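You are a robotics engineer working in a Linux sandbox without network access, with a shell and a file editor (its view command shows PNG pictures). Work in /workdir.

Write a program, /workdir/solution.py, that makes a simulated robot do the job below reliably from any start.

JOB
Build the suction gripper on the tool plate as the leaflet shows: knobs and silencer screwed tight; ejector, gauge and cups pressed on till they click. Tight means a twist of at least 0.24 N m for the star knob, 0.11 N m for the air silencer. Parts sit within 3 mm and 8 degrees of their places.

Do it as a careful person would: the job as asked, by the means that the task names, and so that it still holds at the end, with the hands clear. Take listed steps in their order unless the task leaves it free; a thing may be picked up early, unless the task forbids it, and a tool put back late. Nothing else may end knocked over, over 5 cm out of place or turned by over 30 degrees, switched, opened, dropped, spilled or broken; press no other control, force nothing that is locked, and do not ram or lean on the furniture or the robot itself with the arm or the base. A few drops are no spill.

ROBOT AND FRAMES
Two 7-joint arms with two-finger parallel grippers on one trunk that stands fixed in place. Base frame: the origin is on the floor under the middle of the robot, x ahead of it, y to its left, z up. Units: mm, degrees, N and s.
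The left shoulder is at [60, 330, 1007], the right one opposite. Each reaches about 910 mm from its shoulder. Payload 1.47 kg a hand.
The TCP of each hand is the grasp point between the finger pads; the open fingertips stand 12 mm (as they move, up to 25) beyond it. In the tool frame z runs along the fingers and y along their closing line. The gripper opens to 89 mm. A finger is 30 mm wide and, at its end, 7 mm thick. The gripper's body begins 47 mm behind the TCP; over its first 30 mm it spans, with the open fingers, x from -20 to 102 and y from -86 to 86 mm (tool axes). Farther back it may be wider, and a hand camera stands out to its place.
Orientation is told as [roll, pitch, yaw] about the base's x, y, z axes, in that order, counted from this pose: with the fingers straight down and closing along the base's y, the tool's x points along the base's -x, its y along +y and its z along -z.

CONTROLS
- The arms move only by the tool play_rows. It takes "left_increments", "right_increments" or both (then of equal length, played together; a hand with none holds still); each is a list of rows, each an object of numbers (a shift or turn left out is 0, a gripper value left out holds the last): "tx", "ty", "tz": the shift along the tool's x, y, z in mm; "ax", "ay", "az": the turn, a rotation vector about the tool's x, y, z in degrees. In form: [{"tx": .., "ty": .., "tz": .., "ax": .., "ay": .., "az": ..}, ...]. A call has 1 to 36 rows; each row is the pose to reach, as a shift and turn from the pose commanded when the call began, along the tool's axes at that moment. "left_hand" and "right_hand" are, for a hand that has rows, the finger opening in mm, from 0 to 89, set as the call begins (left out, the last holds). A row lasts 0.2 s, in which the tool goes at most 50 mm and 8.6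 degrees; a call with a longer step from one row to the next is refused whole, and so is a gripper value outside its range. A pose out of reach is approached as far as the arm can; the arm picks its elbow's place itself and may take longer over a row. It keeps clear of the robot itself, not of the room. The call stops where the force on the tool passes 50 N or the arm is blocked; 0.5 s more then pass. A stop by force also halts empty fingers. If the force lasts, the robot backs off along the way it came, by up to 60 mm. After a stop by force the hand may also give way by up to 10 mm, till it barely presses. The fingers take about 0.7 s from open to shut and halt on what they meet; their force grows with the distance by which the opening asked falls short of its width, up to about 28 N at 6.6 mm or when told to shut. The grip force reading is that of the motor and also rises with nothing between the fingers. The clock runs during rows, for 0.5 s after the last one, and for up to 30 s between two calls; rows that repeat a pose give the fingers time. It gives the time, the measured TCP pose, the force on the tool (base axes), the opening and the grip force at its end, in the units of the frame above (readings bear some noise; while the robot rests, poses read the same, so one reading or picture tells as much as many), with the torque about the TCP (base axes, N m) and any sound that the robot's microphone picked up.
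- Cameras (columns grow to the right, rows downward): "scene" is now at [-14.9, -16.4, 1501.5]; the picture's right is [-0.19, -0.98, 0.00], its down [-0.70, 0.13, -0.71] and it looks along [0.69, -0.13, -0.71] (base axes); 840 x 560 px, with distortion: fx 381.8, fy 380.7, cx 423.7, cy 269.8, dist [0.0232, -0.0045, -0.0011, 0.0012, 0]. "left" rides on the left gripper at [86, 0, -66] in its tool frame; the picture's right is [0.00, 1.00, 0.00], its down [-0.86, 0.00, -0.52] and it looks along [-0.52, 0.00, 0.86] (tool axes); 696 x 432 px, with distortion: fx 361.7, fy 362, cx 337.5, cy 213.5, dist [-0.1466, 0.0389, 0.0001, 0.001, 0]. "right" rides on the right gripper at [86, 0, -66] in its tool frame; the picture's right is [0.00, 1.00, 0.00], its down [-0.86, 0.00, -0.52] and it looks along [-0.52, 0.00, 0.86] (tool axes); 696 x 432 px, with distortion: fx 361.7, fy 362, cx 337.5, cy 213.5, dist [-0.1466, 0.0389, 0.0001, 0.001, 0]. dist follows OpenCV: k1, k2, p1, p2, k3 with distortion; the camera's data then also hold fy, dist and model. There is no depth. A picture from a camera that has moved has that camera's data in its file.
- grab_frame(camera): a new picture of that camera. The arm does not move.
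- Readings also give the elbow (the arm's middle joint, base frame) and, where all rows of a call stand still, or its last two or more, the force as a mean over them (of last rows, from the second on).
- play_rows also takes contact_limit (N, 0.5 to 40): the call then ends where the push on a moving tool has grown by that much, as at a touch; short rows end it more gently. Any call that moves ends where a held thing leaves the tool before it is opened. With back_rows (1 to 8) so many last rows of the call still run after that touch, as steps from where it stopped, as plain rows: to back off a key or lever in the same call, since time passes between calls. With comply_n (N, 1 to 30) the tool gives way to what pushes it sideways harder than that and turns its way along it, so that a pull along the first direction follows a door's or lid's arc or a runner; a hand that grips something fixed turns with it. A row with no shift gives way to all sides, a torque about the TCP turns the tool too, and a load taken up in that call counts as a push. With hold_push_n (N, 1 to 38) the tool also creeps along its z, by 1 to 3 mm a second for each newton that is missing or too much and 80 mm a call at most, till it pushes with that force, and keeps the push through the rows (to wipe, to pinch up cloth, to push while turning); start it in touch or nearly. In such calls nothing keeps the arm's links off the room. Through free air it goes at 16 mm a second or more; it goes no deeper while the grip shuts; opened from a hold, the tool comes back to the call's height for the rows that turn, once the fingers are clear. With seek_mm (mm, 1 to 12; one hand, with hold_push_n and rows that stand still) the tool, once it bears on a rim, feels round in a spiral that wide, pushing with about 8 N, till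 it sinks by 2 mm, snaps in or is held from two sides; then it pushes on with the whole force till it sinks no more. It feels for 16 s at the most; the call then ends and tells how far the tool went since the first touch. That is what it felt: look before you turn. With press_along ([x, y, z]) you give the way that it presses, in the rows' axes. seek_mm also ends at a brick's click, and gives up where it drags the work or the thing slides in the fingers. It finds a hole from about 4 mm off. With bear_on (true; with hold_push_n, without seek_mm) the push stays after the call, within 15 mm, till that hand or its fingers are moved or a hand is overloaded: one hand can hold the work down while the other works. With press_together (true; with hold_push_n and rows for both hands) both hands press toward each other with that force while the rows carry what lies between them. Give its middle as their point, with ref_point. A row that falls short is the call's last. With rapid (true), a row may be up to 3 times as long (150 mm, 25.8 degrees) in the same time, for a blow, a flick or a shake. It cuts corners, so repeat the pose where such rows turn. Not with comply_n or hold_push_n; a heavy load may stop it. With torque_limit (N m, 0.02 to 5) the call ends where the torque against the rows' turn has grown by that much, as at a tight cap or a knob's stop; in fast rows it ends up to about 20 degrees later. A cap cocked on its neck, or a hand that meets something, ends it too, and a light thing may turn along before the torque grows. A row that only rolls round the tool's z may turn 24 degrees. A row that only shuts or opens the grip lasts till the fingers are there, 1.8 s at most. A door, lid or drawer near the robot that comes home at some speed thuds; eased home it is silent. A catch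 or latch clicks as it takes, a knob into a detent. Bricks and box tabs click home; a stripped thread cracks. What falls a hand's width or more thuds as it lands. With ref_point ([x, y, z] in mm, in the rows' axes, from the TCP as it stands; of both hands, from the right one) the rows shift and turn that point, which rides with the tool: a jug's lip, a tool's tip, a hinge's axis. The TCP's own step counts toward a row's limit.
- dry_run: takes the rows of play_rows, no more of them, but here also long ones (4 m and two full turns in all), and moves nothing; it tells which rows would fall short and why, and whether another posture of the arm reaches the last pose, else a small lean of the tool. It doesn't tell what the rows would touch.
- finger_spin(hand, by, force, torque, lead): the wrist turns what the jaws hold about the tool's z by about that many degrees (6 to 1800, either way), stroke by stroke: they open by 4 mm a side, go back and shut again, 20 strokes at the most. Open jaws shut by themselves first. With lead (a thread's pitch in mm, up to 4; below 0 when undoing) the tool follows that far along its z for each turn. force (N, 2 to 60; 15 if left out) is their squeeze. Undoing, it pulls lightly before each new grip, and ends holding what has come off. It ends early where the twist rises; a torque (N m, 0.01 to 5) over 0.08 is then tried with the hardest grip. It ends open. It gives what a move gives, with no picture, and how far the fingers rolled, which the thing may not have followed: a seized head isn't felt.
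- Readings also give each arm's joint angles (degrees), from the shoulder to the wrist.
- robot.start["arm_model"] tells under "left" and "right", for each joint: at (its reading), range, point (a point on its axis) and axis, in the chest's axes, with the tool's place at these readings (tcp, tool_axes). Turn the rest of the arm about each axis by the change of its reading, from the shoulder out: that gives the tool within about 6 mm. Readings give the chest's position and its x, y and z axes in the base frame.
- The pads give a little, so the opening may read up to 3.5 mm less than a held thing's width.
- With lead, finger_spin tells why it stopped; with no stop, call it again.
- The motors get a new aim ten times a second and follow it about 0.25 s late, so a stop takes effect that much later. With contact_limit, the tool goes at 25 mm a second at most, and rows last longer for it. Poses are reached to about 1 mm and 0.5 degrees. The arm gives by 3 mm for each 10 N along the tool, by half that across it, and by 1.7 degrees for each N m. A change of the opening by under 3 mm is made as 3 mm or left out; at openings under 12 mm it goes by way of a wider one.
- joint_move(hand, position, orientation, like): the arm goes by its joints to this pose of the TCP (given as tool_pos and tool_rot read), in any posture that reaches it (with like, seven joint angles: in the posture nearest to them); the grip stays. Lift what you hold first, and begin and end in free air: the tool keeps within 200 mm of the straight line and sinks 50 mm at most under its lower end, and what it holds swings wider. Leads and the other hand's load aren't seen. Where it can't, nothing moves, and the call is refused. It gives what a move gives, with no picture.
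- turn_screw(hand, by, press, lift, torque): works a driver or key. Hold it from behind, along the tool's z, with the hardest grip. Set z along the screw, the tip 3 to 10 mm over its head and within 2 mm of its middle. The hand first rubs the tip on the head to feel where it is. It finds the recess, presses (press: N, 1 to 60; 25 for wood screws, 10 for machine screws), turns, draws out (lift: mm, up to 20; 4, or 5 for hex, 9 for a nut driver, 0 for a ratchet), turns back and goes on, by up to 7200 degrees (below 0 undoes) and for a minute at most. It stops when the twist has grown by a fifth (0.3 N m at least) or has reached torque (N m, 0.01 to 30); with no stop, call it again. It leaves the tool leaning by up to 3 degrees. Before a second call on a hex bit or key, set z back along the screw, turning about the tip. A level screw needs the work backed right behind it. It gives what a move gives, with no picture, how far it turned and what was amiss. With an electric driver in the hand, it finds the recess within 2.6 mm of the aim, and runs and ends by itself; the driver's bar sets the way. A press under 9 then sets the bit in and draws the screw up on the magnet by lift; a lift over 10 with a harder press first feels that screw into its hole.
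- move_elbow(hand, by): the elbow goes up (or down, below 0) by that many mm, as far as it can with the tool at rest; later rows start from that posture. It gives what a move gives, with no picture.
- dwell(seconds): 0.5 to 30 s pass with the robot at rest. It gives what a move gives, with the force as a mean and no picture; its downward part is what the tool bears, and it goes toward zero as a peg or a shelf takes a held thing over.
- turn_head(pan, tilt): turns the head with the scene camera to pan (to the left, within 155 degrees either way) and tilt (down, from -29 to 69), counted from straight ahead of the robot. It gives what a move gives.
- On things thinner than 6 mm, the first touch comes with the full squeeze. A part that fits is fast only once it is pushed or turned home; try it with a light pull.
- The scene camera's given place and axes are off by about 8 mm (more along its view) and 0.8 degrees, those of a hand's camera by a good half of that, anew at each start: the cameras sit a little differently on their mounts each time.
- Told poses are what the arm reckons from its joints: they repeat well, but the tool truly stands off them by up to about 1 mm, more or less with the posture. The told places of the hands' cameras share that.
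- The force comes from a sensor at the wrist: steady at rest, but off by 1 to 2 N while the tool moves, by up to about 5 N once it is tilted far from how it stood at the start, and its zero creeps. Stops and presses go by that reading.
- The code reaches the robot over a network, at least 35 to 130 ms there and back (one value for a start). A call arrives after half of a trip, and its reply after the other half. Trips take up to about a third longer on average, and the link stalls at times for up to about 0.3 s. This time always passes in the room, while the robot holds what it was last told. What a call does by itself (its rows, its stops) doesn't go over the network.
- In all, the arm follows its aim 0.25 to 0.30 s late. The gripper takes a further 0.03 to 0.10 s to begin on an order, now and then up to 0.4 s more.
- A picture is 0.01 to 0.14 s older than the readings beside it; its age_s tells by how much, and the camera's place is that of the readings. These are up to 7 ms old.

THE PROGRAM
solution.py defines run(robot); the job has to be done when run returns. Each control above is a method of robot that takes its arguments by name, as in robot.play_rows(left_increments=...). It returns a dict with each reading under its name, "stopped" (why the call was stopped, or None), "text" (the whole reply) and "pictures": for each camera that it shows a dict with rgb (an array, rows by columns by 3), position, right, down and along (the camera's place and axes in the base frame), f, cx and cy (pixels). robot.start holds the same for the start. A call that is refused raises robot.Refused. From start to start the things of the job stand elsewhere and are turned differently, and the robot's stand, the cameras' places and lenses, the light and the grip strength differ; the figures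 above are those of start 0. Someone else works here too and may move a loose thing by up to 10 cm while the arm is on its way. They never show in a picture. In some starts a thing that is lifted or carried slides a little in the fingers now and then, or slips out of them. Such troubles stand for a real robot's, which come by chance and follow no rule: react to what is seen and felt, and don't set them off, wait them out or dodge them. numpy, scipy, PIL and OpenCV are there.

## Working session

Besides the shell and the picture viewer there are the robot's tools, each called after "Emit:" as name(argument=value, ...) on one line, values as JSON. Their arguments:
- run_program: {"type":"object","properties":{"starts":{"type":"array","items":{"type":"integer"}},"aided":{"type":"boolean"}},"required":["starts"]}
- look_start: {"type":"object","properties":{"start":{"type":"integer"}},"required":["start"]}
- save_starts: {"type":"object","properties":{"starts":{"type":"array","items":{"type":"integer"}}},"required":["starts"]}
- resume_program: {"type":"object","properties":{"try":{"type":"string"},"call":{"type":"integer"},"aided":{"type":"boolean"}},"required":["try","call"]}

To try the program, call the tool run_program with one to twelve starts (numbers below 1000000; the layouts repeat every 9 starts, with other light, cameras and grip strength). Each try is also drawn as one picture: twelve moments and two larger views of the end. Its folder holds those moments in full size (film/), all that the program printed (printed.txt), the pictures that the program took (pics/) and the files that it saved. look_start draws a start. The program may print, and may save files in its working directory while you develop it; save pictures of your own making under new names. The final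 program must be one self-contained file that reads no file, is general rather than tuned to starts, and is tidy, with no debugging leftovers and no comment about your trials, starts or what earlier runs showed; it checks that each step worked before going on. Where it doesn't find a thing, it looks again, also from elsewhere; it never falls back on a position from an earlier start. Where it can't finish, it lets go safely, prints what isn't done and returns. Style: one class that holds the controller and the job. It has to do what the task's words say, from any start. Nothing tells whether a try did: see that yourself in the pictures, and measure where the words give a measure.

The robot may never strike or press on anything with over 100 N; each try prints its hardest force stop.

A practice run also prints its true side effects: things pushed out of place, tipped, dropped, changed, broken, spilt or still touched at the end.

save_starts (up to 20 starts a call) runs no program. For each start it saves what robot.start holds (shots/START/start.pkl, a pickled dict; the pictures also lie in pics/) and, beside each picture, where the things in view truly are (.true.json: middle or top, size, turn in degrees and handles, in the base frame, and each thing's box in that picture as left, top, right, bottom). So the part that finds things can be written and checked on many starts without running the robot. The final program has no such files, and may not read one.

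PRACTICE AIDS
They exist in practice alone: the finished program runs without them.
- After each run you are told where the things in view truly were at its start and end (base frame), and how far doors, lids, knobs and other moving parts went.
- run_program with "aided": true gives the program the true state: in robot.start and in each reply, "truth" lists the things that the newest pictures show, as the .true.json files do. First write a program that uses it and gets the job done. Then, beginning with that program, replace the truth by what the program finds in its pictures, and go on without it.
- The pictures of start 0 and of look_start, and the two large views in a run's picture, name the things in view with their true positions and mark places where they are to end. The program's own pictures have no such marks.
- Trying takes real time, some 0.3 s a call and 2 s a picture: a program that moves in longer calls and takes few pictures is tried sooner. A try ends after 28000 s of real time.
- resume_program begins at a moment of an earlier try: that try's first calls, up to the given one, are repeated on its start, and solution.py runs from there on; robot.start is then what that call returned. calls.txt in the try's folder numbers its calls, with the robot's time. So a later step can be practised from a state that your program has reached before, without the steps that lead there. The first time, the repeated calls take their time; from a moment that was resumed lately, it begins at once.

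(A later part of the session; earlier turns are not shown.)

View /workdir/runs/038_start87/film.png

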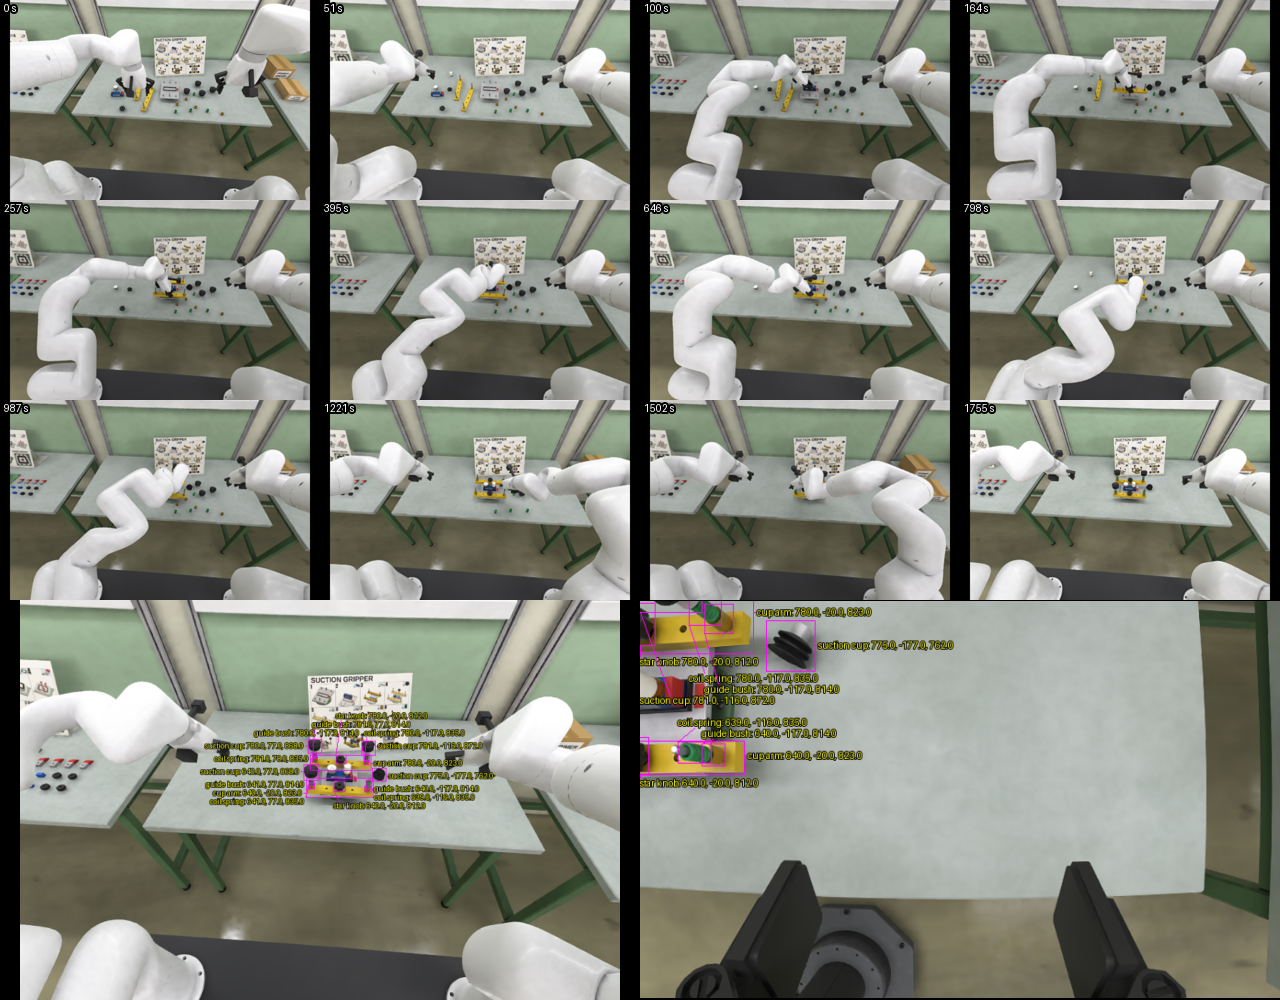

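```bash
cd /workdir; cat src/a_head.py src/b_motion.py
```

```text
"""Builds the suction gripper on the tool plate, step by step as its leaflet shows.

Both hands work leaning outward with their cameras on top: that gives the reach for the far
side of the plate, and the cameras then look almost straight down.  Things are found by colour
and measured by fitting the edges of a small solid model to the picture.
Units are mm, degrees, N and N m.  A pose is a pair (position, rotation matrix).
"""
import re
from collections import Counter
from contextlib import suppress
from itertools import product
from types import SimpleNamespace

import cv2
import numpy as np
from scipy.ndimage import gaussian_filter, gaussian_filter1d, map_coordinates
from scipy.spatial import ConvexHull
from scipy.spatial.transform import Rotation

UP = np.array([0.0, 0.0, 1.0])


def turn(vector):
    return Rotation.from_rotvec(vector, degrees=True).as_matrix()


def turn_between(first, second):
    """Rotation vector that takes one orientation to another, in base axes."""
    return Rotation.from_matrix(second @ first.T).as_rotvec(degrees=True)


def lean(heading, tilt):
    """Tool orientation with the fingers tilted from straight down toward a heading."""
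    return turn(heading * UP) @ turn([0, -tilt, 0]) @ np.diag([1.0, -1.0, -1.0])


def upright(position, yaw=0.0):
    return np.array(position, float), turn(yaw * UP)


def chain(first, second):
    return first[0] + first[1] @ second[0], first[1] @ second[1]


def inverse(pose):
    return -pose[1].T @ pose[0], pose[1].T


def shifted(pose, shift):
    return pose[0] + shift, pose[1]


def placed(pose, points):
    return np.asarray(points, float) @ pose[1].T + pose[0]


def about(pose, point, angle):
    """A pose turned about the vertical through a point."""
    rotation = turn(angle * UP)
    return point + rotation @ (pose[0] - point), rotation @ pose[1]


def at_height(pose, height):
    return np.r_[pose[0][:2], height], pose[1]


def apart(first, second):
    """The level distance between two poses."""
    return float(np.linalg.norm(first[0][:2] - second[0][:2]))


def bearing(vector):
    return float(np.degrees(np.arctan2(vector[1], vector[0])))


def yaw_of(pose):
    return bearing(pose[1][:, 0])


def heading_of(tool):
    return bearing(tool[1][:, 1]) + 90


def tilt_of(pose):
    return float(np.degrees(np.arccos(np.clip(pose[1][2, 2], -1, 1))))


def standing(pose):
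    return tilt_of(pose) < 15


def plumb(pose):
    return abs(pose[1][2, 2]) > 0.95


def wrap(angle, period=360.0):
    return (angle + period / 2) % period - period / 2


def box(xs, ys, zs):
    return np.array([(x, y, z) for x in xs for y in ys for z in zs], float)


def rings(*profile, x=0.0, y=0.0):
    """Points on level circles, each given as (radius, height)."""
    angle = np.radians(np.arange(0, 360, 7.5))
    return np.vstack([np.c_[x + r * np.cos(angle), y + r * np.sin(angle), np.full(48, float(z))]
                      for r, z in profile])


def lobe(index):
    """One of the seven lobes of the star knob."""
    angle = np.linspace(-1, 1, 9) * np.pi / 7
    radius = 17 + 1.85 * np.cos(7 * angle) + 0.15 * np.cos(14 * angle)
    angle = angle + index * 2 * np.pi / 7
    rim = np.vstack([np.c_[radius * np.cos(angle), radius * np.sin(angle)], [[0, 0]]])
    return np.vstack([np.c_[rim, np.full(10, z)] for z in (10, 19.5)])


def skeleton(pieces):
    """Points about 3 mm apart along all edges of some convex pieces."""
    points = []
    for piece in pieces:
        corners = piece[ConvexHull(piece, qhull_options="QJ").simplices]
        for first, second in zip(corners.reshape(-1, 3), np.roll(corners, 1, axis=1).reshape(-1, 3)):
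            points.append(np.linspace(first, second, 2 + int(np.linalg.norm(second - first) / 3)))
    points = np.vstack(points)
    return points[np.unique(np.floor(points / 4), axis=0, return_index=True)[1]]


def fingertip(gap):
    """How far the fingertips stand beyond the TCP; they swing on 55 mm links."""
    return 24.3 - 55 + np.sqrt(55 ** 2 - (gap / 2 - 9) ** 2)


# The parts' dimensions, from the middle of their undersides.
PLATE_HEIGHT, FRAME_HEIGHT = 45.0, 7.0
STUD_X, STUD_TOP, PIN_Y, PIN_TOP = 70.0, 26.0, 45.0, 12.0
ARM_TOP, ROD_X, NUT_TOP, ROD_TOP = 16.0, 97.0, 21.0, 75.0
EJECTOR_TOP, GAUGE_X, SILENCER_X = 26.0, -29.0, 25.0

# A model lists convex pieces: (points, paint, role).  The outline of a "body" or a "floor" shows
# where no other body covers it, a "mark" is a patch on a top face and a "sole" one on an underside,
# and a "screen" hides them all.
MODELS = {
    "plate": [(box((-86.8, 86.8), (-65, 65), (0,)), "light", "floor"),
              (box((-17.4, 17.4), (-48.3, 48.3), (0, FRAME_HEIGHT)), "dark", "body"),
              (box((-14, 14), (-63.1, -51), (0,)), "red", "floor")]
    + [(rings((4, 0), (4, top), x=x, y=y), None, "screen") for x in (-STUD_X, STUD_X)
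       for y, top in ((-PIN_Y, PIN_TOP), (0, STUD_TOP), (PIN_Y, PIN_TOP))],
    "ejector": [(box((-44, 44), (-13.5, 13.5), (0.5, EJECTOR_TOP - 0.3)), "vivid", "body"),
                (box((37, 45), (-14, 14), (8, EJECTOR_TOP)), "red", "body"),
                (box((37, 45), (-14, 14), (EJECTOR_TOP,)), "red", "mark")]
    + [(rings(*profile, x=x), "yellow", role) for x, r, top in ((GAUGE_X, 3.4, 38), (SILENCER_X, 4.5, 34))
       for profile, role in (([(r, EJECTOR_TOP), (r, top)], "body"), ([(r, top)], "mark"))],
    "arm": [(box((-115, 115), (-15, 15), (0, ARM_TOP)), "yellow", "body")]
    + [(rings((r, ARM_TOP), x=x), "dark", "mark") for x, r in ((-PIN_Y, 4.2), (0, 4.5), (PIN_Y, 4.2))]
    + [(rings(*profile, x=x), None, "screen") for x in (-ROD_X, ROD_X)
       for profile in (((9, ARM_TOP), (9, NUT_TOP)), ((4, NUT_TOP), (4, ROD_TOP)))],
    "knob": [(lobe(index), "black", "body") for index in range(7)]
    + [(rings((8.7, 0), (8.7, 8)), "black", "body"), (rings((13, 19.5), (13, 22)), None, "body"),
       (rings((4.2, 22)), "pit", "mark")],
    "silencer": [(rings((11.8, 39)), "light", "mark"), (rings((12.3, 0), (12.3, 38.5)), None, "body")],
    "gauge": [(rings((16.8, 26)), "light", "mark"), (rings((17.7, 10), (17.7, 25.5)), None, "body"),
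              (rings((9.5, 0), (9.5, 10)), None, "body")],
    "bush": [(rings((9.5, 0), (9.5, 16)), "yellow", "body"), (rings((5.1, 16)), "pit", "mark")],
    "spring": [(rings((8, 1.5), (8, 24.5)), "green", "body")],
    "cup": [(rings((23.85, 39.5), (22, 29), (21, 20)), "black", "body"),
            (rings((11, 0), (11, 15)), None, "body")],
}

# How the parts look when they have fallen over.
FALLEN_MODELS = {
    "ejector": MODELS["ejector"],
    "arm": MODELS["arm"][:1] + [(points, "odd", "body") for points, _, _ in MODELS["arm"][4:]],
    "knob": MODELS["knob"] + [(rings((5.2, 0)), "pit", "sole")],
    "silencer": [(rings((12.4, 0), (12.4, 10)), "yellow", "body"), (rings((12, 10), (12, 39)), "odd", "body"),
                 (rings((12.4, 0)), "yellow", "sole"), (rings((6, 0)), "pit", "sole")],
    "gauge": [(rings((9.9, 0), (9.9, 12)), "yellow", "body"), (rings((17.9, 12), (17.9, 25)), "odd", "body"),
              (rings((9.9, 0)), "yellow", "sole"), (rings((4.6, 0)), "pit", "sole"),
              (rings((16.8, 26)), "light", "mark")],
    "bush": MODELS["bush"] + [(rings((5.1, 0)), "pit", "sole")],
    "spring": [(rings((7.3, 0.5), (7.3, 25.5)), "green", "body")],
    "cup": [(rings(*profile), "black", "body") for profile in (
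        ((24, 39.5), (16, 33)), ((16, 33), (22, 28), (16, 23)), ((16, 23), (21, 19), (15, 14.5)))]
    + [(rings((11, 0), (11, 14.5)), None, "body"), (rings((11, 0)), "bright", "sole")],
}

SOLIDS = {name: [points for points, _, role in model if role in ("body", "screen")] for name, model in MODELS.items()}
SOLIDS["plate"] += [box((-87, 87), (-65, 65), (-12, 0)), rings((62, -PLATE_HEIGHT), (62, -12))]
SKELETONS = {name: skeleton(pieces) for name, pieces in SOLIDS.items()}

# For each kind of part: its colour seen from above; its width between
# the pads, its height, the height of the fingers' lowest corner on it and the hand's tilts to choose
# from; and the height of its underside over the plate where it lands on a rim,
# where it first stops when it has found its way, and where it is home.
PARTS = {row[0]: SimpleNamespace(**dict(zip(
    ("name", "paint", "width", "height", "low", "tilts", "rim", "entry", "seat"), row)),
    round=row[0] not in ("ejector", "arm")) for row in (
    ("ejector", "blue", 28, 26, 9.5, (40,), FRAME_HEIGHT, 2.0, 0.0),
    ("arm", "yellow", 30, 16, 2.5, (25,), STUD_TOP, 0.0, 0.0),
    ("knob", "black", 35, 22, 4.0, (35, 40), STUD_TOP, 23.7, ARM_TOP),
    ("silencer", "light", 24.5, 40, 12.0, (35, 45, 55), 34.0, 31.0, EJECTOR_TOP),
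    ("gauge", "light", 35, 26, 6.0, (35, 45, 55), 38.0, 35.4, EJECTOR_TOP),
    ("bush", "yellow", 19, 16, 2.0, (40, 35, 45, 25), ROD_TOP, NUT_TOP, NUT_TOP),
    ("spring", "green", 17, 26, 4.0, (40, 35, 45, 25), ROD_TOP, 37.0, 37.0),
    ("cup", "black", 45, 40, 14.0, (40, 35, 45, 25), ROD_TOP, 73.3, 63.0))}

# For each kind of part when it has fallen: the colour to look for, the rolls about its x at which
# it comes to rest, and the stems by which it is turned upright (their x, span in z and thickness).
FALLS = {row[0]: SimpleNamespace(**dict(zip(("paint", "rolls", "stems", "span", "width"), row[1:]))) for row in (
    ("ejector", "blue", (90, -90), (GAUGE_X,), (27, 38), 8),
    ("arm", "yellow", (90, -90), (-ROD_X, ROD_X), (28, 58), 8),
    ("knob", "black", (46, 90, 180), (0,), (9, 21), 35),
    ("silencer", "yellow", (90, 180), (0,), (5, 35), 24.5),
    ("gauge", "yellow", (50, 90, 180), (0,), (11, 25), 35),
    ("bush", "yellow", (90,), (0,), (1, 15), 19),
    ("spring", "green", (90,), (0,), (2, 24), 17),
    ("cup", "black", (62, 87, 180), (0,), (18, 40), 45))}

# For each thread: the strokes that it takes, the twist that ends a quick stroke, and the step
# and the twist with which it is then made tight.
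THREADS = {"knob": SimpleNamespace(strokes=27, snug=0.2, step=6.0, firm=0.34),
           "silencer": SimpleNamespace(strokes=13, snug=0.15, step=3.0, firm=0.2)}
STROKE = 3 * 180 / 7    # leaves the star knob's lobes square to the fingers for the next stroke

# The leaflet's steps: each part with its pose on the plate.
STEPS = [(name, upright([x, y, PARTS[name].seat], yaw)) for name, x, y, yaw in (
    [("ejector", 0, 0, -90)]
    + [(name, x, 0, -90) for name in ("arm", "knob") for x in (STUD_X, -STUD_X)]
    + [("silencer", 0, -SILENCER_X, 0), ("gauge", 0, -GAUGE_X, -135)]
    + [(name, x, y, 0) for name in ("bush", "spring", "cup") for x in (STUD_X, -STUD_X) for y in (ROD_X, -ROD_X)])]

# Offsets at which a part is tried when it lands on a rim.
SEARCH = [np.zeros(3)] + [turn(360 * k / count * UP) @ [radius, 0, 0]
                          for radius, count in ((1.6, 5), (3.0, 9)) for k in range(count)]

# Where the bench is looked over from: ahead, outward and up from the plate, inward heading and tilt.
NEAR_LOOKOUTS = [(ahead, 280, 200, 0, 33) for ahead in (50, -60, -170)]
FAR_LOOKOUTS = ([(ahead, outward, 200, 0, 33) for ahead, outward in ((-40, 60), (80, 180), (-170, 90), (-170, 450),
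                                                                     (20, 450))]
                + [(-20, 200, 90, 70, 55), (-200, 40, 90, 0, 55), (60, 190, 110, 45, 55)])

# The spots on the bench, in the plate's frame, to which a part may be moved to make room round it.
SPOTS = box(range(-170, 31, 20), np.r_[-470:-129:20, 130:471:20], (-PLATE_HEIGHT,))
BENCH_ASIDE = 635.0       # what lies farther aside from the plate is not on this bench
LEAFLET_AHEAD = 125.0     # nothing is carried past the plate farther ahead than this, where the leaflet stands
SQUASH = {"cup": 10.0}    # how far a soft part gives in the grip

# How well a pixel matches a paint, from a picture in which the bench is (1, 1, 1),
# and the score above which it belongs to a patch of that paint.
PAINTS = {
    "light": (lambda r, g, b, grey: grey - 1 + (r + b) / 2 - g, 0.16),
    "dark": (lambda r, g, b, grey: 1 - grey, 0.42),
    "black": (lambda r, g, b, grey: 1 - grey - 3 * np.maximum(np.maximum(g, b) - r - 0.06, 0), 0.42),
    "pit": (lambda r, g, b, grey: -0.6 * np.log(grey + 0.05), None),
    "bright": (lambda r, g, b, grey: grey, None),
    "odd": (lambda r, g, b, grey: np.abs(grey - 1) + np.abs(r - g) + np.abs(b - g), 0.42),
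    "yellow": (lambda r, g, b, grey: (np.minimum(r, 1.25 * g) - b) / (grey + 0.3), 0.22),
    "green": (lambda r, g, b, grey: np.minimum(g - r, 2 * (g - b)) / (grey + 0.3), 0.17),
    "blue": (lambda r, g, b, grey: (b - r) / (grey + 0.3), 0.3),
    "red": (lambda r, g, b, grey: (r - g) / (grey + 0.3), 0.3),
    "vivid": (lambda r, g, b, grey: np.abs(b - r) / (grey + 0.3), None),
}

HIDDEN = 0.45    # what a pixel that can't be seen counts for in a mask of one paint

SHOULDER = {"left": np.array([60.0, 330.0, 1007.0]), "right": np.array([60.0, -330.0, 1007.0])}
WRIST_BACK, WRIST_OFFSET = 247.0, 76.0
EASY_REACH, FULL_REACH = 620.0, 640.0    # from the shoulder to the wrist
JOINT_EASE = np.array([120, np.inf, 120, np.inf, 110, 30, 150])    # the angle at which a joint adds 1 to the strain
EASY, STRAINED = 2.0, 5.0
PLAY, ROOM = 9.0, 10.0    # the fingers' extra opening round a part; the clearance worth having
MARGIN = 12.0             # how far the hand and its load keep from things on their way
SAG = 10.0                # and how far the load may have slid down unnoticed
SIDE = {"left": 1, "right": -1}
NOMINAL_MOUNT = (np.array([86.0, 0.0, -66.0]), turn(90 * UP) @ turn([-31.12, 0, 0]))
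ROW_KEYS = ("tx", "ty", "tz", "ax", "ay", "az")


def middle_of(name, pose):
    return placed(pose, [0, 0, PARTS[name].height / 2])


def bottom_of(name, pose):
    """The height of a part's lowest point."""
    return pose[0][2] if standing(pose) else min(placed(pose, points)[:, 2].min() for points in SOLIDS[name])


def resting(name, rotation, anchor, point, level):
    """The pose of a part that rests on a level with its own point anchor over a point."""
    pose = np.r_[point[:2] - (rotation @ anchor)[:2], 0], rotation
    return shifted(pose, (level - bottom_of(name, pose)) * UP)


def cloud(things):
    """Points on some things, given as (name, pose)."""
    return np.vstack([placed(pose, SKELETONS[name]) for name, pose in things])


def hand_boxes(gap):
    """One finger and the hand's body, as boxes (lowest corner, highest corner) in the tool frame."""
    tip, sections = fingertip(gap), ((15, 7, 0, 18), (15, 12, 18, 38), (17, 22, 38, 48), (18, 34, 48, 72))
    finger = [((-wide, gap / 2, tip - back), (wide, gap / 2 + thick, tip - front))
              for wide, thick, front, back in sections]
    body = [((-20, -gap / 2 - 42, -77), (102, gap / 2 + 42, -47)), ((-45, -60, -260), (105, 60, -77))]
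    return np.array(finger + body)


class Thing:
    """A part that lies about."""

    def __init__(self, name, pose):
        self.name, self.pose = name, pose


class Trouble(Exception):
    """A step did not work out."""


class OutOfReach(Trouble):
    """The arm fell short of a pose."""
< truncated lines 323-325 >
...ass Impasse(Exception):
    """The job can't go on."""


class GripperBuilder:
    """Controls both arms and does the job."""

    def __init__(self, robot):
        self.robot = robot
        self.state = robot.start
        self.aim = {hand: self.tool(hand) for hand in SIDE}
        self.arms = {hand: SimpleNamespace(**{key: np.array(value) for key, value in arm.items()})
                     for hand, arm in robot.start["arm_model"].items()}
        self.mount = {hand: NOMINAL_MOUNT for hand in SIDE}
        self.plates = {}                # the plate's pose as each hand's camera measures it
        self.hand = "right"             # the hand at work
        self.load = None                # the part that it holds
        self.loose = []                 # the parts seen lying about
        self.fitted = []                # (name, pose on the plate) of the parts put on
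        self.done = 0                   # the number of steps finished
        self.clue = None                # where a part was last let go of, lost or missed
        self.tumbled = set()            # the kinds of part of which one may have fallen over
        self.written_off = Counter()    # the parts that a full search has not found
        self.misses = []                # (name, pose) of the parts that weren't there, or couldn't be got at
        self.balked = []                # the tool poses at which taking a part has failed
        self.bare = np.zeros(len(SPOTS), bool)    # the spots where bare bench has been seen
        self.sounds = []                # what has been heard of push fits since a part was brought
        self.strokes = 0                # the strokes with which that part has been screwed

    @property
    def plate(self):
        return self.plates[self.hand]

    @property
    def bench(self):
        return self.plate[0][2] - PLATE_HEIGHT

    @property
    def clicked(self):
        return bool(self.sounds) and self.sounds[-1] != "pop"

    def assembly(self, steps=None):
        """The plate and the parts put on so far, or in some steps, as (name, pose in the base frame)."""
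        return [("plate", self.plate)] + [(name, chain(self.plate, pose)) for name, pose in steps or self.fitted]

    def stock(self, but=None):
        """The loose parts, save one, as (name, pose)."""
        return [(thing.name, thing.pose) for thing in self.loose if thing is not but]

    # ---------------------------------------------------------------- moving

    def tool(self, hand=None):
        hand = hand or self.hand
        angles = Rotation.from_euler("xyz", self.state[hand + "_tool_rot"], degrees=True)
        return np.array(self.state[hand + "_tool_pos"], float), angles.as_matrix() @ np.diag([-1.0, 1.0, -1.0])

    def gap(self, hand=None):
        return float(self.state[(hand or self.hand) + "_finger_gap"])

    def force(self):
        return np.array(self.state[self.hand + "_ft_force"], float)

    def twist(self, point):
        """The torque on the tool about the vertical through a point."""
        return self.state[self.hand + "_wrist_torque"][2] + np.cross(self.tool()[0] - point, self.force())[2] / 1000

    @property
    def here(self):
        return self.aim[self.hand]

    @staticmethod
    def line(start, end, step=35.0, swing=7.0):
        """Poses from start to end, no more than step mm and swing degrees apart."""
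        shift, rotation = end[0] - start[0], turn_between(start[1], end[1])
        count = int(np.ceil(max(np.linalg.norm(shift) / step, np.linalg.norm(rotation) / swing, 1)))
        return [(start[0] + shift * k / count, turn(rotation * k / count) @ start[1]) for k in range(1, count + 1)]

    def through(self, start, poses, step=35.0, rest=0):
        """Poses from a start through some others in straight lines, with rest repeats of each of those."""
        return [each for first, second in zip([start, *poses], poses)
                for each in self.line(first, second, step) + [second] * rest]

    def rows(self, hand, path):
        steps = [chain(inverse(self.aim[hand]), pose) for pose in path]
        return [dict(zip(ROW_KEYS, np.r_[shift, turn_between(np.eye(3), rotation)].tolist()))
                for shift, rotation in steps]

    def call(self, control, **order):
        try:
            return getattr(self.robot, control)(**order)
        except self.robot.Refused as refusal:
            raise Trouble(f"a move was refused ({refusal})") from refusal

    def play(self, paths, gap=None, **options):
        """Plays a list of tool poses for each hand in paths; returns why it stopped, or None."""
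        count = max(len(path) for path in paths.values())
        paths = {hand: path + path[-1:] * (count - len(path)) for hand, path in paths.items()}
        if gap is not None:
            options.update({hand + "_hand": float(gap) for hand in paths})
        for first in range(0, count, 36):
            rows = {hand + "_increments": self.rows(hand, path[first:first + 36]) for hand, path in paths.items()}
            self.state = self.call("play_rows", **rows, **options)
            for heard in re.findall("heard:.*", self.state["text"]):
                self.sounds += re.findall("snap|click|pop", heard)
            stopped, short = self.state["stopped"], "hand out of reach" in self.state["text"]
            for hand, path in paths.items():
                start, end, tool = self.aim[hand], path[first:first + 36][-1], self.tool(hand)
                way = end[0] - start[0]
                if stopped and "row's line" in stopped and np.allclose(start[1], end[1], atol=1e-3):
                    self.aim[hand] = shifted(start, way * (way @ (tool[0] - start[0])) / max(way @ way, 1e-9))
                else:
                    self.aim[hand] = tool if stopped or short else end
            if stopped and "left the tool" in stopped:
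                raise self.slipped()
            if short:
                raise OutOfReach("a pose is out of reach")
            if stopped:
                return stopped
        return None

    def slipped(self):
        """Takes note that the load has been lost; returns the trouble to raise."""
        self.tumbled |= {self.load.name} if self.load else set()
        self.load, self.clue = None, self.tool()[0]
        return Trouble("a part slipped out of the fingers")

    def go(self, *poses, gap=None, step=35.0, rest=1):
        """Goes through poses in straight lines, staying rest rows at each; nothing should stop it."""
        stopped = self.play({self.hand: self.through(self.here, poses, step, rest)}, gap)
        if stopped:
            raise Trouble("a move was " + stopped.split(";")[0])

    def feel(self, shift, limit=4.0, step=3.0):
        """Moves straight by a shift, or until it touches something; tells whether it did."""
        return bool(self.play({self.hand: self.line(self.here, shifted(self.here, shift), step)},
                              contact_limit=limit))

    def set_gap(self, gap):
        self.play({self.hand: [self.here] * 2}, gap)

    def settle(self, pose):
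        """Goes to a pose in free air and works off what error is left."""
        self.go(pose, step=15)
        if np.linalg.norm(self.tool()[0] - pose[0]) > 2.5:
            self.aim[self.hand] = self.tool()
            self.go(pose)
        for _ in range(3):
            error, twist = pose[0] - self.tool()[0], turn_between(self.tool()[1], pose[1])
            if np.linalg.norm(error) < 0.35 and np.linalg.norm(twist) < 0.35:
                break
            if np.linalg.norm(error) > 4:
                raise Trouble("the hand is held off its pose")
            self.go((self.here[0] + 0.8 * error, turn(0.8 * twist) @ self.here[1]))

    # ---------------------------------------------------------------- travelling

    def kinematics(self, angles):
        """The tool's pose at some joint angles, and how it moves with each joint (m and rad for a rad)."""
        arm, pose, joints = self.arms[self.hand], upright(self.state["chest position"]), []
        for point, axis, rotation in zip(arm.point, arm.axis, turn(arm.axis * (angles - arm.at)[:, None])):
            joints.append((placed(pose, point), pose[1] @ axis))
            pose = chain(pose, (point - rotation @ point, rotation))
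        tool, (points, axes) = chain(pose, (arm.tcp, arm.tool_axes.T)), np.swapaxes(joints, 0, 1)
        return tool, np.c_[np.cross(axes, tool[0] - points) / 1000, axes].T

    def postures(self, path):
        """The joint angles with which the arm would follow some poses, up to where it would fall short."""
        angles = np.array(self.state[self.hand + "_joint angles"], float)
        tool, slopes = self.kinematics(angles)
        for pose in path:
            for _ in range(12):
                error = np.r_[(pose[0] - tool[0]) / 1000, np.radians(turn_between(tool[1], pose[1]))]
                if np.linalg.norm(error) < 0.002:
                    break
                step = np.degrees(slopes.T @ np.linalg.solve(slopes @ slopes.T + 1e-4 * np.eye(6), error))
                angles = np.clip(angles + step / max(np.abs(step).max() / 17, 1), *self.arms[self.hand].range.T)
                tool, slopes = self.kinematics(angles)
            else:
                return
            yield angles

    def strain(self, route, sequel):
        """How far a route and the moves after it would wind up the arm, and how fast its joints would turn."""
        path = self.through(route[-1], sequel)
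        postures = np.array(list(self.postures(route + path)))
        if len(postures) < len(route + path):
            return np.inf
        wound = postures[len(route) - 1:] / JOINT_EASE
        wound[:, 5] = np.minimum(wound[:, 5], 0)
        haste = max(np.abs(np.diff(postures, axis=0)).max() - 25, 0) / 20
        return (wound ** 2).sum(axis=1).max() + haste ** 2 + len(route) / 100

    def detours(self, pose):
        """The ways to turn the hand on the spot; each leads past the straight wrist on another side."""
        outward = bearing(pose[0] - SHOULDER[self.hand])
        turns = [[], [(heading_of(pose), 10)]]
        turns += [[(outward + aside, 48), (outward + aside, 10)] for aside in (50, -50, 0)]
        detours = [[(pose[0], lean(heading, tilt)) for heading, tilt in each] for each in turns]
        return [detour for detour in detours if all(self.reaches(self.hand, each) for each in detour)]

    def route(self, poses, gap, points):
        """Steps by way of some poses to over the last one, as high as some points on the way ask for."""
        step = 20.0 if self.load else 35.0
        stops = self.through(at_height(self.here, 0), [at_height(pose, 0) for pose in [self.here] + poses], step)
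        for index, stop in enumerate(stops[1:-1] if self.load else [], 1):
            front = placed(chain(stop, self.load.grip), SKELETONS[self.load.name])[:, 0].max()
            stops[index] = shifted(stop, (min(self.plate[0][0] + LEAFLET_AHEAD - front, 0), 0, 0))
        heights = np.array([self.headroom(stop, gap, points) for stop in stops])
        heights[0], heights[-1] = max(heights[0], self.here[0][2]), max(heights[-1], poses[-1][0][2])
        rows = np.arange(len(stops))
        heights = (heights - step * np.abs(rows - rows[:, None])).max(axis=1)
        heights = np.minimum(np.maximum.accumulate(heights), np.maximum.accumulate(heights[::-1])[::-1])
        return [at_height(stop, height) for stop, height in zip(stops, heights)]

    def feasible(self, path):
        """Whether the arm can follow some poses from its present posture."""
        rows = self.rows(self.hand, path[::-1][::1 + len(path) // 37][::-1])
        return "fall short" not in self.call("dry_run", **{self.hand + "_increments": rows})["text"]

    def easiest_route(self, goal, gap, sequel):
        """The route to over a pose that strains the arm least, or little enough, as (strain, route)."""
        points, options = cloud(self.assembly() + self.stock()), []
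        ways = [first + last[::-1] for first, last in product(self.detours(self.here), self.detours(goal))]
        for way in sorted(ways, key=len):
            route = self.route(way + [goal], gap, points)
            strain = self.strain(route, sequel)
            if strain >= EASY:
                options.append((strain, route))
            elif self.feasible(route + sequel):
                return strain, route
        options = sorted(options, key=lambda option: option[0])[:5]
        return next((option for option in options if self.feasible(option[1] + sequel)), (np.inf, None))

    def travel(self, goal, gap=None, land=True, sequel=()):
        """Goes to a pose, or as near over it as is safe, so that the arm can go on through some more poses."""
        wish = goal, max(self.gap(), gap or 0), [goal] * land + list(sequel)
        strain, route = self.easiest_route(*wish)
        if strain > STRAINED and not self.load:
            self.unwind()
            strain, route = self.easiest_route(*wish)
        if route is None:
            raise OutOfReach("no route was found")
        if (gap or 0) > self.gap() + 3 and route[0][0][2] > self.here[0][2] + 5:
            self.go(route[0])
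        self.go(route[0], *route, route[-1], *[goal if land else route[-1]] * 2, gap=gap,
                step=30 if self.load else 50, rest=0)

    def unwind(self):
        """Draws the empty hand up and back into free air, and from there to rest."""
        position, high = self.here[0], self.bench + 260
        square = about(self.here, position, bearing(position - SHOULDER[self.hand]) - heading_of(self.here))
        for pose in (shifted(self.here, 50 * UP), at_height(square, max(position[2] + 50, high - 80)),
                     (np.r_[min(position[0], 600), position[1], high], square[1])):
            with suppress(OutOfReach):
                self.go(pose, step=25)
        if self.here[0][2] < high - 80:
            raise OutOfReach("the arm can't get clear")
        self.swing_to_rest()

    def swing_to_rest(self):
        """Goes to rest by the arm's joints, which end near the middles of their ranges."""
        position, rotation = self.rest_pose(self.hand)
        angles = Rotation.from_matrix(rotation @ np.diag([-1.0, 1.0, -1.0])).as_euler("xyz", degrees=True)
        self.state = self.call("joint_move", hand=self.hand, position=position.tolist(), orientation=angles.tolist(),
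                               like=[0, 0, 0, 125, 0, 25, 0])
        self.aim[self.hand] = self.tool()

    @staticmethod
    def rest_pose(hand):
        return np.array([560.0, 350.0 * SIDE[hand], 1010.0]), lean(0, 31)

    def park(self):
        if self.hand in self.plates and np.linalg.norm(self.here[0] - self.rest_pose(self.hand)[0]) > 5:
            self.travel(self.rest_pose(self.hand))

    def use(self, hand):
        """Puts a hand to work, with the other one out of its way."""
        if hand != self.hand:
            self.park()
            self.hand = hand
```

```bash
cd /workdir; cat src/d_plan.py src/e_find.py
```

```text
    # ---------------------------------------------------------------- planning

    @staticmethod
    def stretch(hand, tool):
        """How far the wrist is from the shoulder at a tool pose."""
        axis = tool[1][:, 2]
        back = SHOULDER[hand] - (tool[0] - WRIST_BACK * axis)
        along = back @ axis
        return np.hypot(np.linalg.norm(back - along * axis) - WRIST_OFFSET, along)

    def reaches(self, hand, tool, limit=EASY_REACH):
        return -105 < SIDE[hand] * wrap(heading_of(tool)) < 60 and self.stretch(hand, tool) < limit

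    def hand_for(self, point):
        return "left" if point[1] > self.plate[0][1] else "right"

    def within_reach(self, point):
        return (np.linalg.norm((point - SHOULDER[self.hand_for(point)])[:2]) < 885
                and abs(point[1] - self.plate[0][1]) < BENCH_ASIDE)

    @staticmethod
    def awkwardness(hand, point, heading):
        return abs(wrap(heading - bearing(point - SHOULDER[hand]))) / 30

    @staticmethod
    def obstacles(things, near):
        """The points on some things round a place, and one far below it."""
        points = cloud(things)
        return np.vstack([points[np.linalg.norm(points[:, :2] - near[:2], axis=1) < 260], near - 500 * UP])

    def headroom(self, tool, gap, points):
        """The least height of the TCP at which the hand and its load pass well over some points."""
        points = points[np.linalg.norm(points[:, :2] - tool[0][:2], axis=1) < 280]
        bodies = [(tool, low * (1, 0, 1) - high * (0, 1, 0), high) for low, high in hand_boxes(gap)]
        least = self.bench + 100
        if self.load:
            pose, shape = chain(tool, self.load.grip), SKELETONS[self.load.name]
            bodies.append((shifted(pose, -SAG * UP), shape.min(axis=0), shape.max(axis=0)))
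            least = self.bench + MARGIN + SAG + tool[0][2] - bottom_of(self.load.name, pose)
        for (origin, axes), low, high in bodies:
            local, down = (points - origin) @ axes, -axes[2] + 1e-9
            first, second = (low - MARGIN - local) / down, (high + MARGIN - local) / down
            enter, leave = np.minimum(first, second).max(axis=1), np.maximum(first, second).min(axis=1)
            least = max(least, tool[0][2] + leave[enter < leave].max(initial=-np.inf))
        return least

    @staticmethod
    def clearance(tool, gap, points):
        """The least distance from the hand to some points."""
        local = ((points - tool[0]) @ tool[1]).astype(np.float32)
        x, y, z = local[:, 0], np.abs(local[:, 1]), local[:, 2]
        return min(np.max([low[0] - x, x - high[0], low[1] - y, y - high[1], low[2] - z, z - high[2]], axis=0).min()
                   for low, high in hand_boxes(gap))

    @staticmethod
    def part_clearance(name, pose, points):
        """The least distance from a part to some points."""
        local, size = (points - pose[0]) @ pose[1], SKELETONS[name].max(axis=0)
        aside = (np.linalg.norm(local[:, :2], axis=1) - PARTS[name].width / 2 if PARTS[name].round
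                 else (np.abs(local[:, :2]) - size[:2]).max(axis=1))
        return float(np.max([aside, -local[:, 2], local[:, 2] - PARTS[name].height], axis=0).min())

    @staticmethod
    def grip_pose(name, pose, heading, tilt):
        """The tool pose that has a standing part just ahead of the fingers' lowest corner."""
        part = PARTS[name]
        rotation = lean(heading, tilt)
        corner = pose[0] + part.low * UP - turn(heading * UP) @ [2, 0, 0]
        return corner - rotation @ [-15, 0, fingertip(part.width)], rotation

    @staticmethod
    def hold(name, poses, rotation, stem, width):
        """The tool pose that has most of a stem between the pads and keeps the hand off the ground
        in all poses of the part; None if there is none."""
        tip, points = fingertip(width), placed(poses[0], stem)
        middle = points.mean(axis=0)
        spots = box(range(-22, 23, 2), (0,), tip - np.arange(-10, 24, 1.5))
        inside = (points - middle) @ rotation + spots[:, None]
        depth = np.clip(np.minimum(15 - np.abs(inside[..., 0]), tip - inside[..., 2]), 0, 6).mean(axis=1)
        origins = middle - spots @ rotation.T
        corners = np.vstack([box(*(bounds * (1, 0, 1)).T) for bounds in hand_boxes(width)[[0, 4, 5]]])
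        corners = placed(inverse(poses[0]), origins[:, None] + corners @ rotation.T)
        lowest = [placed(pose, corners)[..., 2].min(axis=1) - bottom_of(name, pose) for pose in poses]
        free = np.min(lowest, axis=0) > 1.5
        if not PARTS[name].round and width == FALLS[name].width:
            free &= corners[..., 2].min(axis=1) > FALLS[name].span[0]
        best = np.argmax(free * (depth - 0.01 * np.linalg.norm(spots - (tip - 12) * UP, axis=1)))
        return (origins[best], rotation) if free[best] and depth[best] > 0.9 else None

    @staticmethod
    def headings(name, pose):
        """The headings at which the fingers close across a part whose axis is plumb."""
        if not PARTS[name].round:
            return wrap(yaw_of(pose) + np.array([0, 180]))
        return wrap(yaw_of(pose) + 90 + np.arange(14) * 180 / 7) if name == "knob" else np.arange(-180, 180, 10)

    def tilts_for(self, hand, name, place):
        """The tilts of a hand with which it can work a part at its place."""
        swings = (-STROKE / 2, STROKE / 2) if name in THREADS else (0,) if PARTS[name].round else ()
        outward = bearing(place[0] - SHOULDER[hand])
        return [tilt for tilt in PARTS[name].tilts
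                if all(self.reaches(hand, self.grip_pose(name, shifted(place, 20 * UP), outward + swing, tilt))
                       for swing in swings)]

    def takings(self, hand, name, pose, place):
        """The ways to take a standing part so that it can be put on its place: (cost, tool, width, poses)."""
        tilts = self.tilts_for(hand, name, place)
        for heading in self.headings(name, pose):
            for tilt in tilts:
                there = self.grip_pose(name, place, heading + yaw_of(place) - yaw_of(pose), tilt)
                if name not in ("ejector", "gauge") or self.reaches(hand, there):
                    yield (abs(tilt - PARTS[name].tilts[0]) / 5, self.grip_pose(name, pose, heading, tilt),
                           PARTS[name].width, [pose])

    def stems(self, name, pose):
        """The ways to close the fingers across a part's axis: (heading, points between the pads, width)."""
        fall = FALLS[name]
        headings = self.headings(name, pose) if plumb(pose) else wrap(yaw_of(pose) + np.array([-90, 90]))
        return [(heading, box((x,), (0,), np.linspace(*fall.span, 7)), fall.width)
                for x in fall.stems for heading in headings]

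    def tippings(self, hand, name, pose):
        """The ways to turn a fallen part upright where it is, or from its head to its side."""
        middle, level = PARTS[name].height / 2 * UP, bottom_of(name, pose)
        for heading, stem, width in self.stems(name, pose):
            if not self.reaches(hand, (pose[0], lean(heading, -5)), FULL_REACH):
                continue
            axis = lean(heading, 0)[:, 1]
            needed = np.degrees(np.arctan2(np.cross(pose[1][:, 2], UP) @ axis, pose[1][2, 2]))
            for angle in (needed,) if abs(needed) < 135 and name not in ("bush", "spring") else (90, -90):
                poses = [resting(name, turn(share * angle * axis) @ pose[1], middle, placed(pose, middle), level)
                         for share in np.linspace(0, 1, 7)]
                for mean in (20, 30, 40):
                    tool = self.hold(name, poses, lean(heading, mean - angle / 2), stem, width)
                    if tool:
                        yield abs(mean - 25) / 5, tool, width, poses

    def liftings(self, hand, name, pose):
        """The ways to take a part in any position, only to put it down elsewhere.

        The fingers may also come askew and turn the part square as they shut.
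        """
        part, tilts = PARTS[name], (0, 15, 30) if name == "arm" and standing(pose) else (0, 15, 30, 45, 60, 70)
        across = box((0,), np.linspace(-0.3, 0.3, 7) * part.width, (part.height / 2,))
        if standing(pose) and not part.round:
            grips = [(heading, box((0,), (0,), np.linspace(2, part.height, 7)), part.width)
                     for heading in self.headings(name, pose)]
        else:
            grips = self.stems(name, pose) if part.round else []
        if round(tilt_of(pose)) == 90:
            grips += [(yaw_of(pose) + flip, across, part.height) for flip in (0, 180)]
        for skew in (0,) if part.round and plumb(pose) else (0, 20, -20, 40, -40):
            square = about(pose, middle_of(name, pose), skew)
            for (heading, stem, width), tilt in product(grips, tilts):
                if self.reaches(hand, (pose[0], lean(heading + skew, tilt)), FULL_REACH + 10):
                    tool = self.hold(name, [square], lean(heading + skew, tilt), stem, width)
                    if tool:
                        yield abs(tilt - 30) / 15 + abs(skew) / 4, tool, min(width + 0.8 * abs(skew), 80), [square]

    def roomiest(self, hand, name, options, points):
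        """The best of some ways to take a part among some obstacles; None if the hand reaches none."""
        ranked, best = [], None
        for cost, tool, width, poses in options:
            tools = [chain(pose, chain(inverse(poses[0]), tool)) for pose in poses]
            if all(self.reaches(hand, shifted(each, rise * UP), FULL_REACH) for each in tools for rise in (0, 70)):
                cost += self.awkwardness(hand, tool[0], heading_of(tool))
                cost += max(max(self.stretch(hand, each) for each in tools) - EASY_REACH, 0) / 2
                cost += 10 * sum(apart(tool, old) < 20 and np.linalg.norm(turn_between(old[1], tool[1])) < 18
                                 for old in self.balked)
                ranked += [(cost, tools, width, poses, UP), (cost + 2, tools, width, poses, -tool[1][:, 2])]
        for cost, tools, width, poses, way in sorted(ranked, key=lambda option: option[0]):
            if best and best.merit >= ROOM - cost:
                break
            shifts = [15 * way, 35 * way, 60 * way, 60 * way + 30 * UP]
            stops = tools[::2] + [shifted(tools[0], shift) for shift in shifts]
            stops += [shifted(tools[-1], rise * UP) for rise in (25, 50) if poses[1:]]
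            room = min([self.clearance(stop, width + PLAY, points) for stop in stops]
                       + [self.part_clearance(name, pose, points) + 4
                          for pose in poses[2::2] or [shifted(poses[0], shift) for shift in shifts]])
            merit = min(room, ROOM) + 3 * min(room - 4, 0) - cost
            if best is None or merit > best.merit:
                best = SimpleNamespace(hand=hand, tool=tools[0], width=width, poses=poses, way=way, room=room,
                                       merit=merit)
        return best

    def plan_next(self, name, pose, place, things):
        """The best way to take a standing part for its place, or to tip a fallen one, among some things."""
        middle = middle_of(name, pose)
        hand = self.hand_for(middle)
        options = self.takings(hand, name, pose, place) if standing(pose) else self.tippings(hand, name, pose)
        plan = self.roomiest(hand, name, options, self.obstacles(things, middle))
        if plan:
            plan.purpose = "take" if standing(pose) else "tip"
        return plan

    def plan_lifting(self, thing, things):
        """The best way to get any hold of a part among some things."""
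        middle = middle_of(thing.name, thing.pose)
        hand = self.hand_for(middle)
        options = self.liftings(hand, thing.name, thing.pose)
        return self.roomiest(hand, thing.name, options, self.obstacles(things, middle))

    def plan_shift(self, thing, place):
        """The best way to take a part that is wanted at a place in order to put it down on a better spot first."""
        plan = self.plan_lifting(thing, self.assembly() + self.stock(but=thing))
        if plan:
            plan.purpose, plan.place, plan.merit = "shift", place, plan.merit - 12
        return plan

    def plan(self, thing, place):
        """What is best done next with a part that is wanted at a place; None if nothing can be."""
        plan = self.plan_next(thing.name, thing.pose, place, self.assembly() + self.stock(but=thing))
        plans = [plan] if plan and plan.room >= 4 else [plan, self.plan_shift(thing, place)]
        return max((plan for plan in plans if plan and plan.room > -6), key=lambda plan: plan.merit, default=None)

    def plan_clearing(self, thing, plan):
        """The pose on the bare bench to which a part is best shifted; None if there is none."""
        spots = placed(self.plate, SPOTS[self.bare & (SIDE[self.hand] * SPOTS[:, 1] > 0)])
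        name, held, middle = thing.name, plan.poses[0], middle_of(thing.name, thing.pose)
        things = self.assembly(STEPS[:3] + self.fitted[3:]) + self.stock(but=thing)
        points, best = cloud(things), SimpleNamespace(merit=-np.inf, pose=None)

        def openness(spot):
            return (min(np.linalg.norm(points[:, :2] - spot[:2], axis=1).min(), 100)
                    - 0.1 * np.linalg.norm((spot - middle)[:2]) - 0.2 * (spot[0] - SHOULDER[self.hand][0]))

        for spot in sorted(spots, key=openness, reverse=True)[:16]:
            near = self.obstacles(things, spot)
            for heading in SIDE[self.hand] * np.array([0, -30, 30, -60, 55, -90]):
                rotation = turn((heading - heading_of(plan.tool)) * UP) @ held[1]
                pose = resting(name, rotation, PARTS[name].height / 2 * UP, spot, self.bench)
                tool = chain(pose, chain(inverse(held), plan.tool))
                if not self.reaches(self.hand, tool) or self.part_clearance(name, pose, near) < 8 or min(
                        self.clearance(shifted(tool, rise * UP), plan.width + PLAY, near) for rise in (0, 30, 60)) < 5:
                    continue
                following = self.plan_next(name, pose, plan.place, things)
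                merit = following.merit if following else -50
                if merit > best.merit:
                    best = SimpleNamespace(merit=merit, pose=pose)
                if merit > ROOM - 4:
                    return pose
        return best.pose

    def plan_place(self, name, grip, place):
        """The pose in which a part that is held with some grip is best put on its place."""
        hand, offset = self.hand, -heading_of(inverse(grip))
        if name in THREADS:
            yaws = [self.first_heading(place) + offset]
        elif name in ("ejector", "gauge", "arm"):
            yaws = [yaw_of(place)] + [yaw_of(place) + 180] * (name == "arm")
        else:
            yaws = np.arange(-180, 180, 10) + offset
        points, options = self.obstacles(self.assembly() + self.stock(), place[0]), []
        for yaw in yaws:
            tool = chain(upright(place[0], yaw), inverse(grip))
            if self.reaches(hand, tool, EASY_REACH + 6):
                room = min(self.clearance(shifted(tool, rise * UP), PARTS[name].width + PLAY, points)
                           for rise in (0, 20, 40))
                options.append((min(room, ROOM) - self.awkwardness(hand, place[0], yaw - offset), yaw))
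        if not options:
            raise Trouble(f"the {name} can't be brought to its place")
        return upright(place[0], max(options)[1])

    def first_heading(self, place):
        """The heading at which the working hand begins a screwing stroke."""
        return bearing(place[0] - SHOULDER[self.hand]) + STROKE / 2

    # ---------------------------------------------------------------- finding

    def find_plate(self):
        """Looks for the tool plate, then views it from several sides; returns those sightings and their misfit."""
        side = SIDE[self.hand]
        for x, y in ((650, 110), (650, -40), (520, 110), (650, 260), (760, 160), (520, -40)):
            self.go((np.array([x, y * side, 990.0]), lean(-20 * side, 31)), rest=2)
            view = self.look()
            first = self.spot_plate(view)
            if first is None:
                continue
            sightings = [(view, first)]
            for offset, heading, tilt in (((-70, 0, 95), 0, 35), ((-10, 20, 115), -80, 45), ((-90, 0, 115), -25, 15),
                                          ((-40, 0, 115), -25, 50), ((-40, 50, 140), -40, 35)):
                pose = first.pose[0] + np.multiply(offset, (1, side, 1)), lean(heading * side, tilt)
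                if len(sightings) < 5 and self.reaches(self.hand, pose):
                    self.go(pose, rest=2)
                    view = self.look()
                    fit = self.spot_plate(view)
                    sightings += [(view, fit)] * bool(fit)
            misfit = self.calibrate(sightings) if len(sightings) >= 3 else np.inf
            if misfit < 1:
                return sightings, misfit
        raise Impasse("the tool plate was not found")

    def notice(self, view):
        """Brings the list of loose parts, and the map of the bare bench, up to date with a picture."""
        unclear = []
        for thing in list(self.loose):
            middle = middle_of(thing.name, thing.pose)
            if self.in_frame(view, middle):
                blind = self.blind(view, self.assembly() + self.stock(but=thing), bottom_of(thing.name, thing.pose))
                fit, sight = self.fit_loose(view, thing.name, thing.pose, blind), self.camera(view)[0] - middle
                if self.convincing(thing.name, fit):
                    thing.pose = fit.pose
                elif fit.seen >= 15 and np.linalg.norm(sight[:2]) < 0.85 * sight[2]:
                    self.forget(thing)
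                    unclear += [thing] * int(fit.support > 0.45)
        for level, names in ((self.bench, set(PARTS)), (self.plate[0][2], self.tumbled)):
            found = self.spot(view, sorted(names & set(self.missing())), level, self.assembly() + self.stock())
            self.loose += [Thing(name, pose) for name, pose in found]
        self.loose += [thing for thing in unclear if self.missing()[thing.name]
                       and all(apart(thing.pose, pose) > 30 for name, pose in self.stock() if name == thing.name)]
        shades = [self.paint_at(view, "bright", placed(self.plate, SPOTS + aside)) for aside in rings((25, 0))[::6]]
        self.bare |= np.abs(np.array(shades) - 1).max(axis=0) < 0.12

    def forget(self, thing):
        self.loose.remove(thing)
        self.clue = middle_of(thing.name, thing.pose)

    def doubted(self, thing):
        """Whether a part is seen just where one like it has been tried for in vain."""
        return any(name == thing.name and apart(pose, thing.pose) < 20 and standing(pose) == standing(thing.pose)
                   for name, pose in self.misses)

    def missing(self):
        """How many parts of each kind are neither put on, nor held, nor seen lying about beyond doubt."""
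        known = [thing.name for thing in self.loose if not self.doubted(thing)] + [name for name, _ in self.fitted]
        return Counter(name for name, _ in STEPS) - Counter(known + ([self.load.name] if self.load else []))

    def view_of(self, point, distance):
        """A picture of a point from as straight above as the hand can reach."""
        position, axes = self.mount[self.hand]
        for tilt in (33, 45, 57):
            rotation = lean(bearing(point - SHOULDER[self.hand]), tilt)
            tool = point - rotation @ (position + distance * axes[:, 2]), rotation
            if self.reaches(self.hand, tool):
                break
        self.travel(tool, gap=89, land=False)
        return self.look()

    def survey(self, lookout):
        ahead, outward, up, inward, tilt = lookout
        pose = self.plate[0] + (ahead, outward * SIDE[self.hand], up), lean(-inward * SIDE[self.hand], tilt)
        if self.reaches(self.hand, pose):
            with suppress(OutOfReach):
                self.travel(pose, gap=89, land=False)
                self.notice(self.look())

    def look_for_missing(self):
        """Looks where a part that is unaccounted for has last been."""
        if self.missing() - self.written_off and self.clue is not None:
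            clue = np.r_[self.clue[:2], self.bench]
            self.use(self.hand_for(clue))
            self.notice(self.view_of(clue, 290))

    def take_stock(self):
        """Searches the bench till all parts are accounted for, or there is nowhere left to look from."""
        self.look_for_missing()
        for lookouts in (NEAR_LOOKOUTS, FAR_LOOKOUTS):
            for hand in sorted(SIDE, key=self.hand.__ne__):
                for lookout in lookouts:
                    if not self.missing() - self.written_off:
                        return
                    self.tumbled |= set(self.missing())
                    self.use(hand)
                    self.survey(lookout)
        self.written_off = self.missing()

    def measure(self, view, place):
        """Where a place on the plate truly is, as a picture shows the plate, ejector and arms round it."""
        model = [(placed(chain(inverse(place), pose), points), paint, role) for name, pose in self.assembly()
                 if name == "plate" or not PARTS[name].round for points, paint, role in MODELS[name]]
        others = [(name, pose) for name, pose in self.assembly()[1:] if PARTS[name].round] + self.stock()
        if self.load:
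            others.append((self.load.name, chain(view.tool, self.load.grip)))
        fit = self.fit(view, model, place, (1.5, 1.5, 1, 0, 0, 0.5), self.blind(view, others, self.plate[0][2]), 3)
        trusted = fit.seen >= 40 and fit.support > 0.6 and apart(fit.pose, place) < 2.5
        return at_height(fit.pose, place[0][2]) if trusted else place

    def locate_arm(self):
        """The pose on the plate of the arm put on last: exactly that of a set of pins if it is seated there."""
        view = self.view_of(placed(self.plate, self.fitted[-1][1][0] * (1, 1, 0) - (60, 0, 0)), 270)
        blind = self.blind(view, self.assembly()[1:-1], self.plate[0][2] + EJECTOR_TOP)
        seats = [spot for name, spot in STEPS[len(self.fitted) - 1:] if name == "arm"]
        model = MODELS["arm"] + [(box((-115, 115), (-15,), (0, ARM_TOP)), None, "screen")]    # hides the shaded side
        fit = max((self.fit(view, model, chain(self.plate, shifted(seat, (0, aside, rise))), (3, 3, 6, 0, 3, 3), blind)
                   for seat, aside, rise in product(seats, (0, PIN_Y, -PIN_Y), (0, 12, 24))), key=self.evidence)
        if fit.support < 0.6:
            self.fitted.pop()
            raise Trouble("the arm is not on its pins")
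        pose = chain(inverse(self.plate), fit.pose)
        pose = next((seat for seat in seats if apart(seat, pose) < 3 and pose[0][2] < 4 and tilt_of(pose) < 3), pose)
        self.fitted[-1] = ("arm", pose)
        return pose
```

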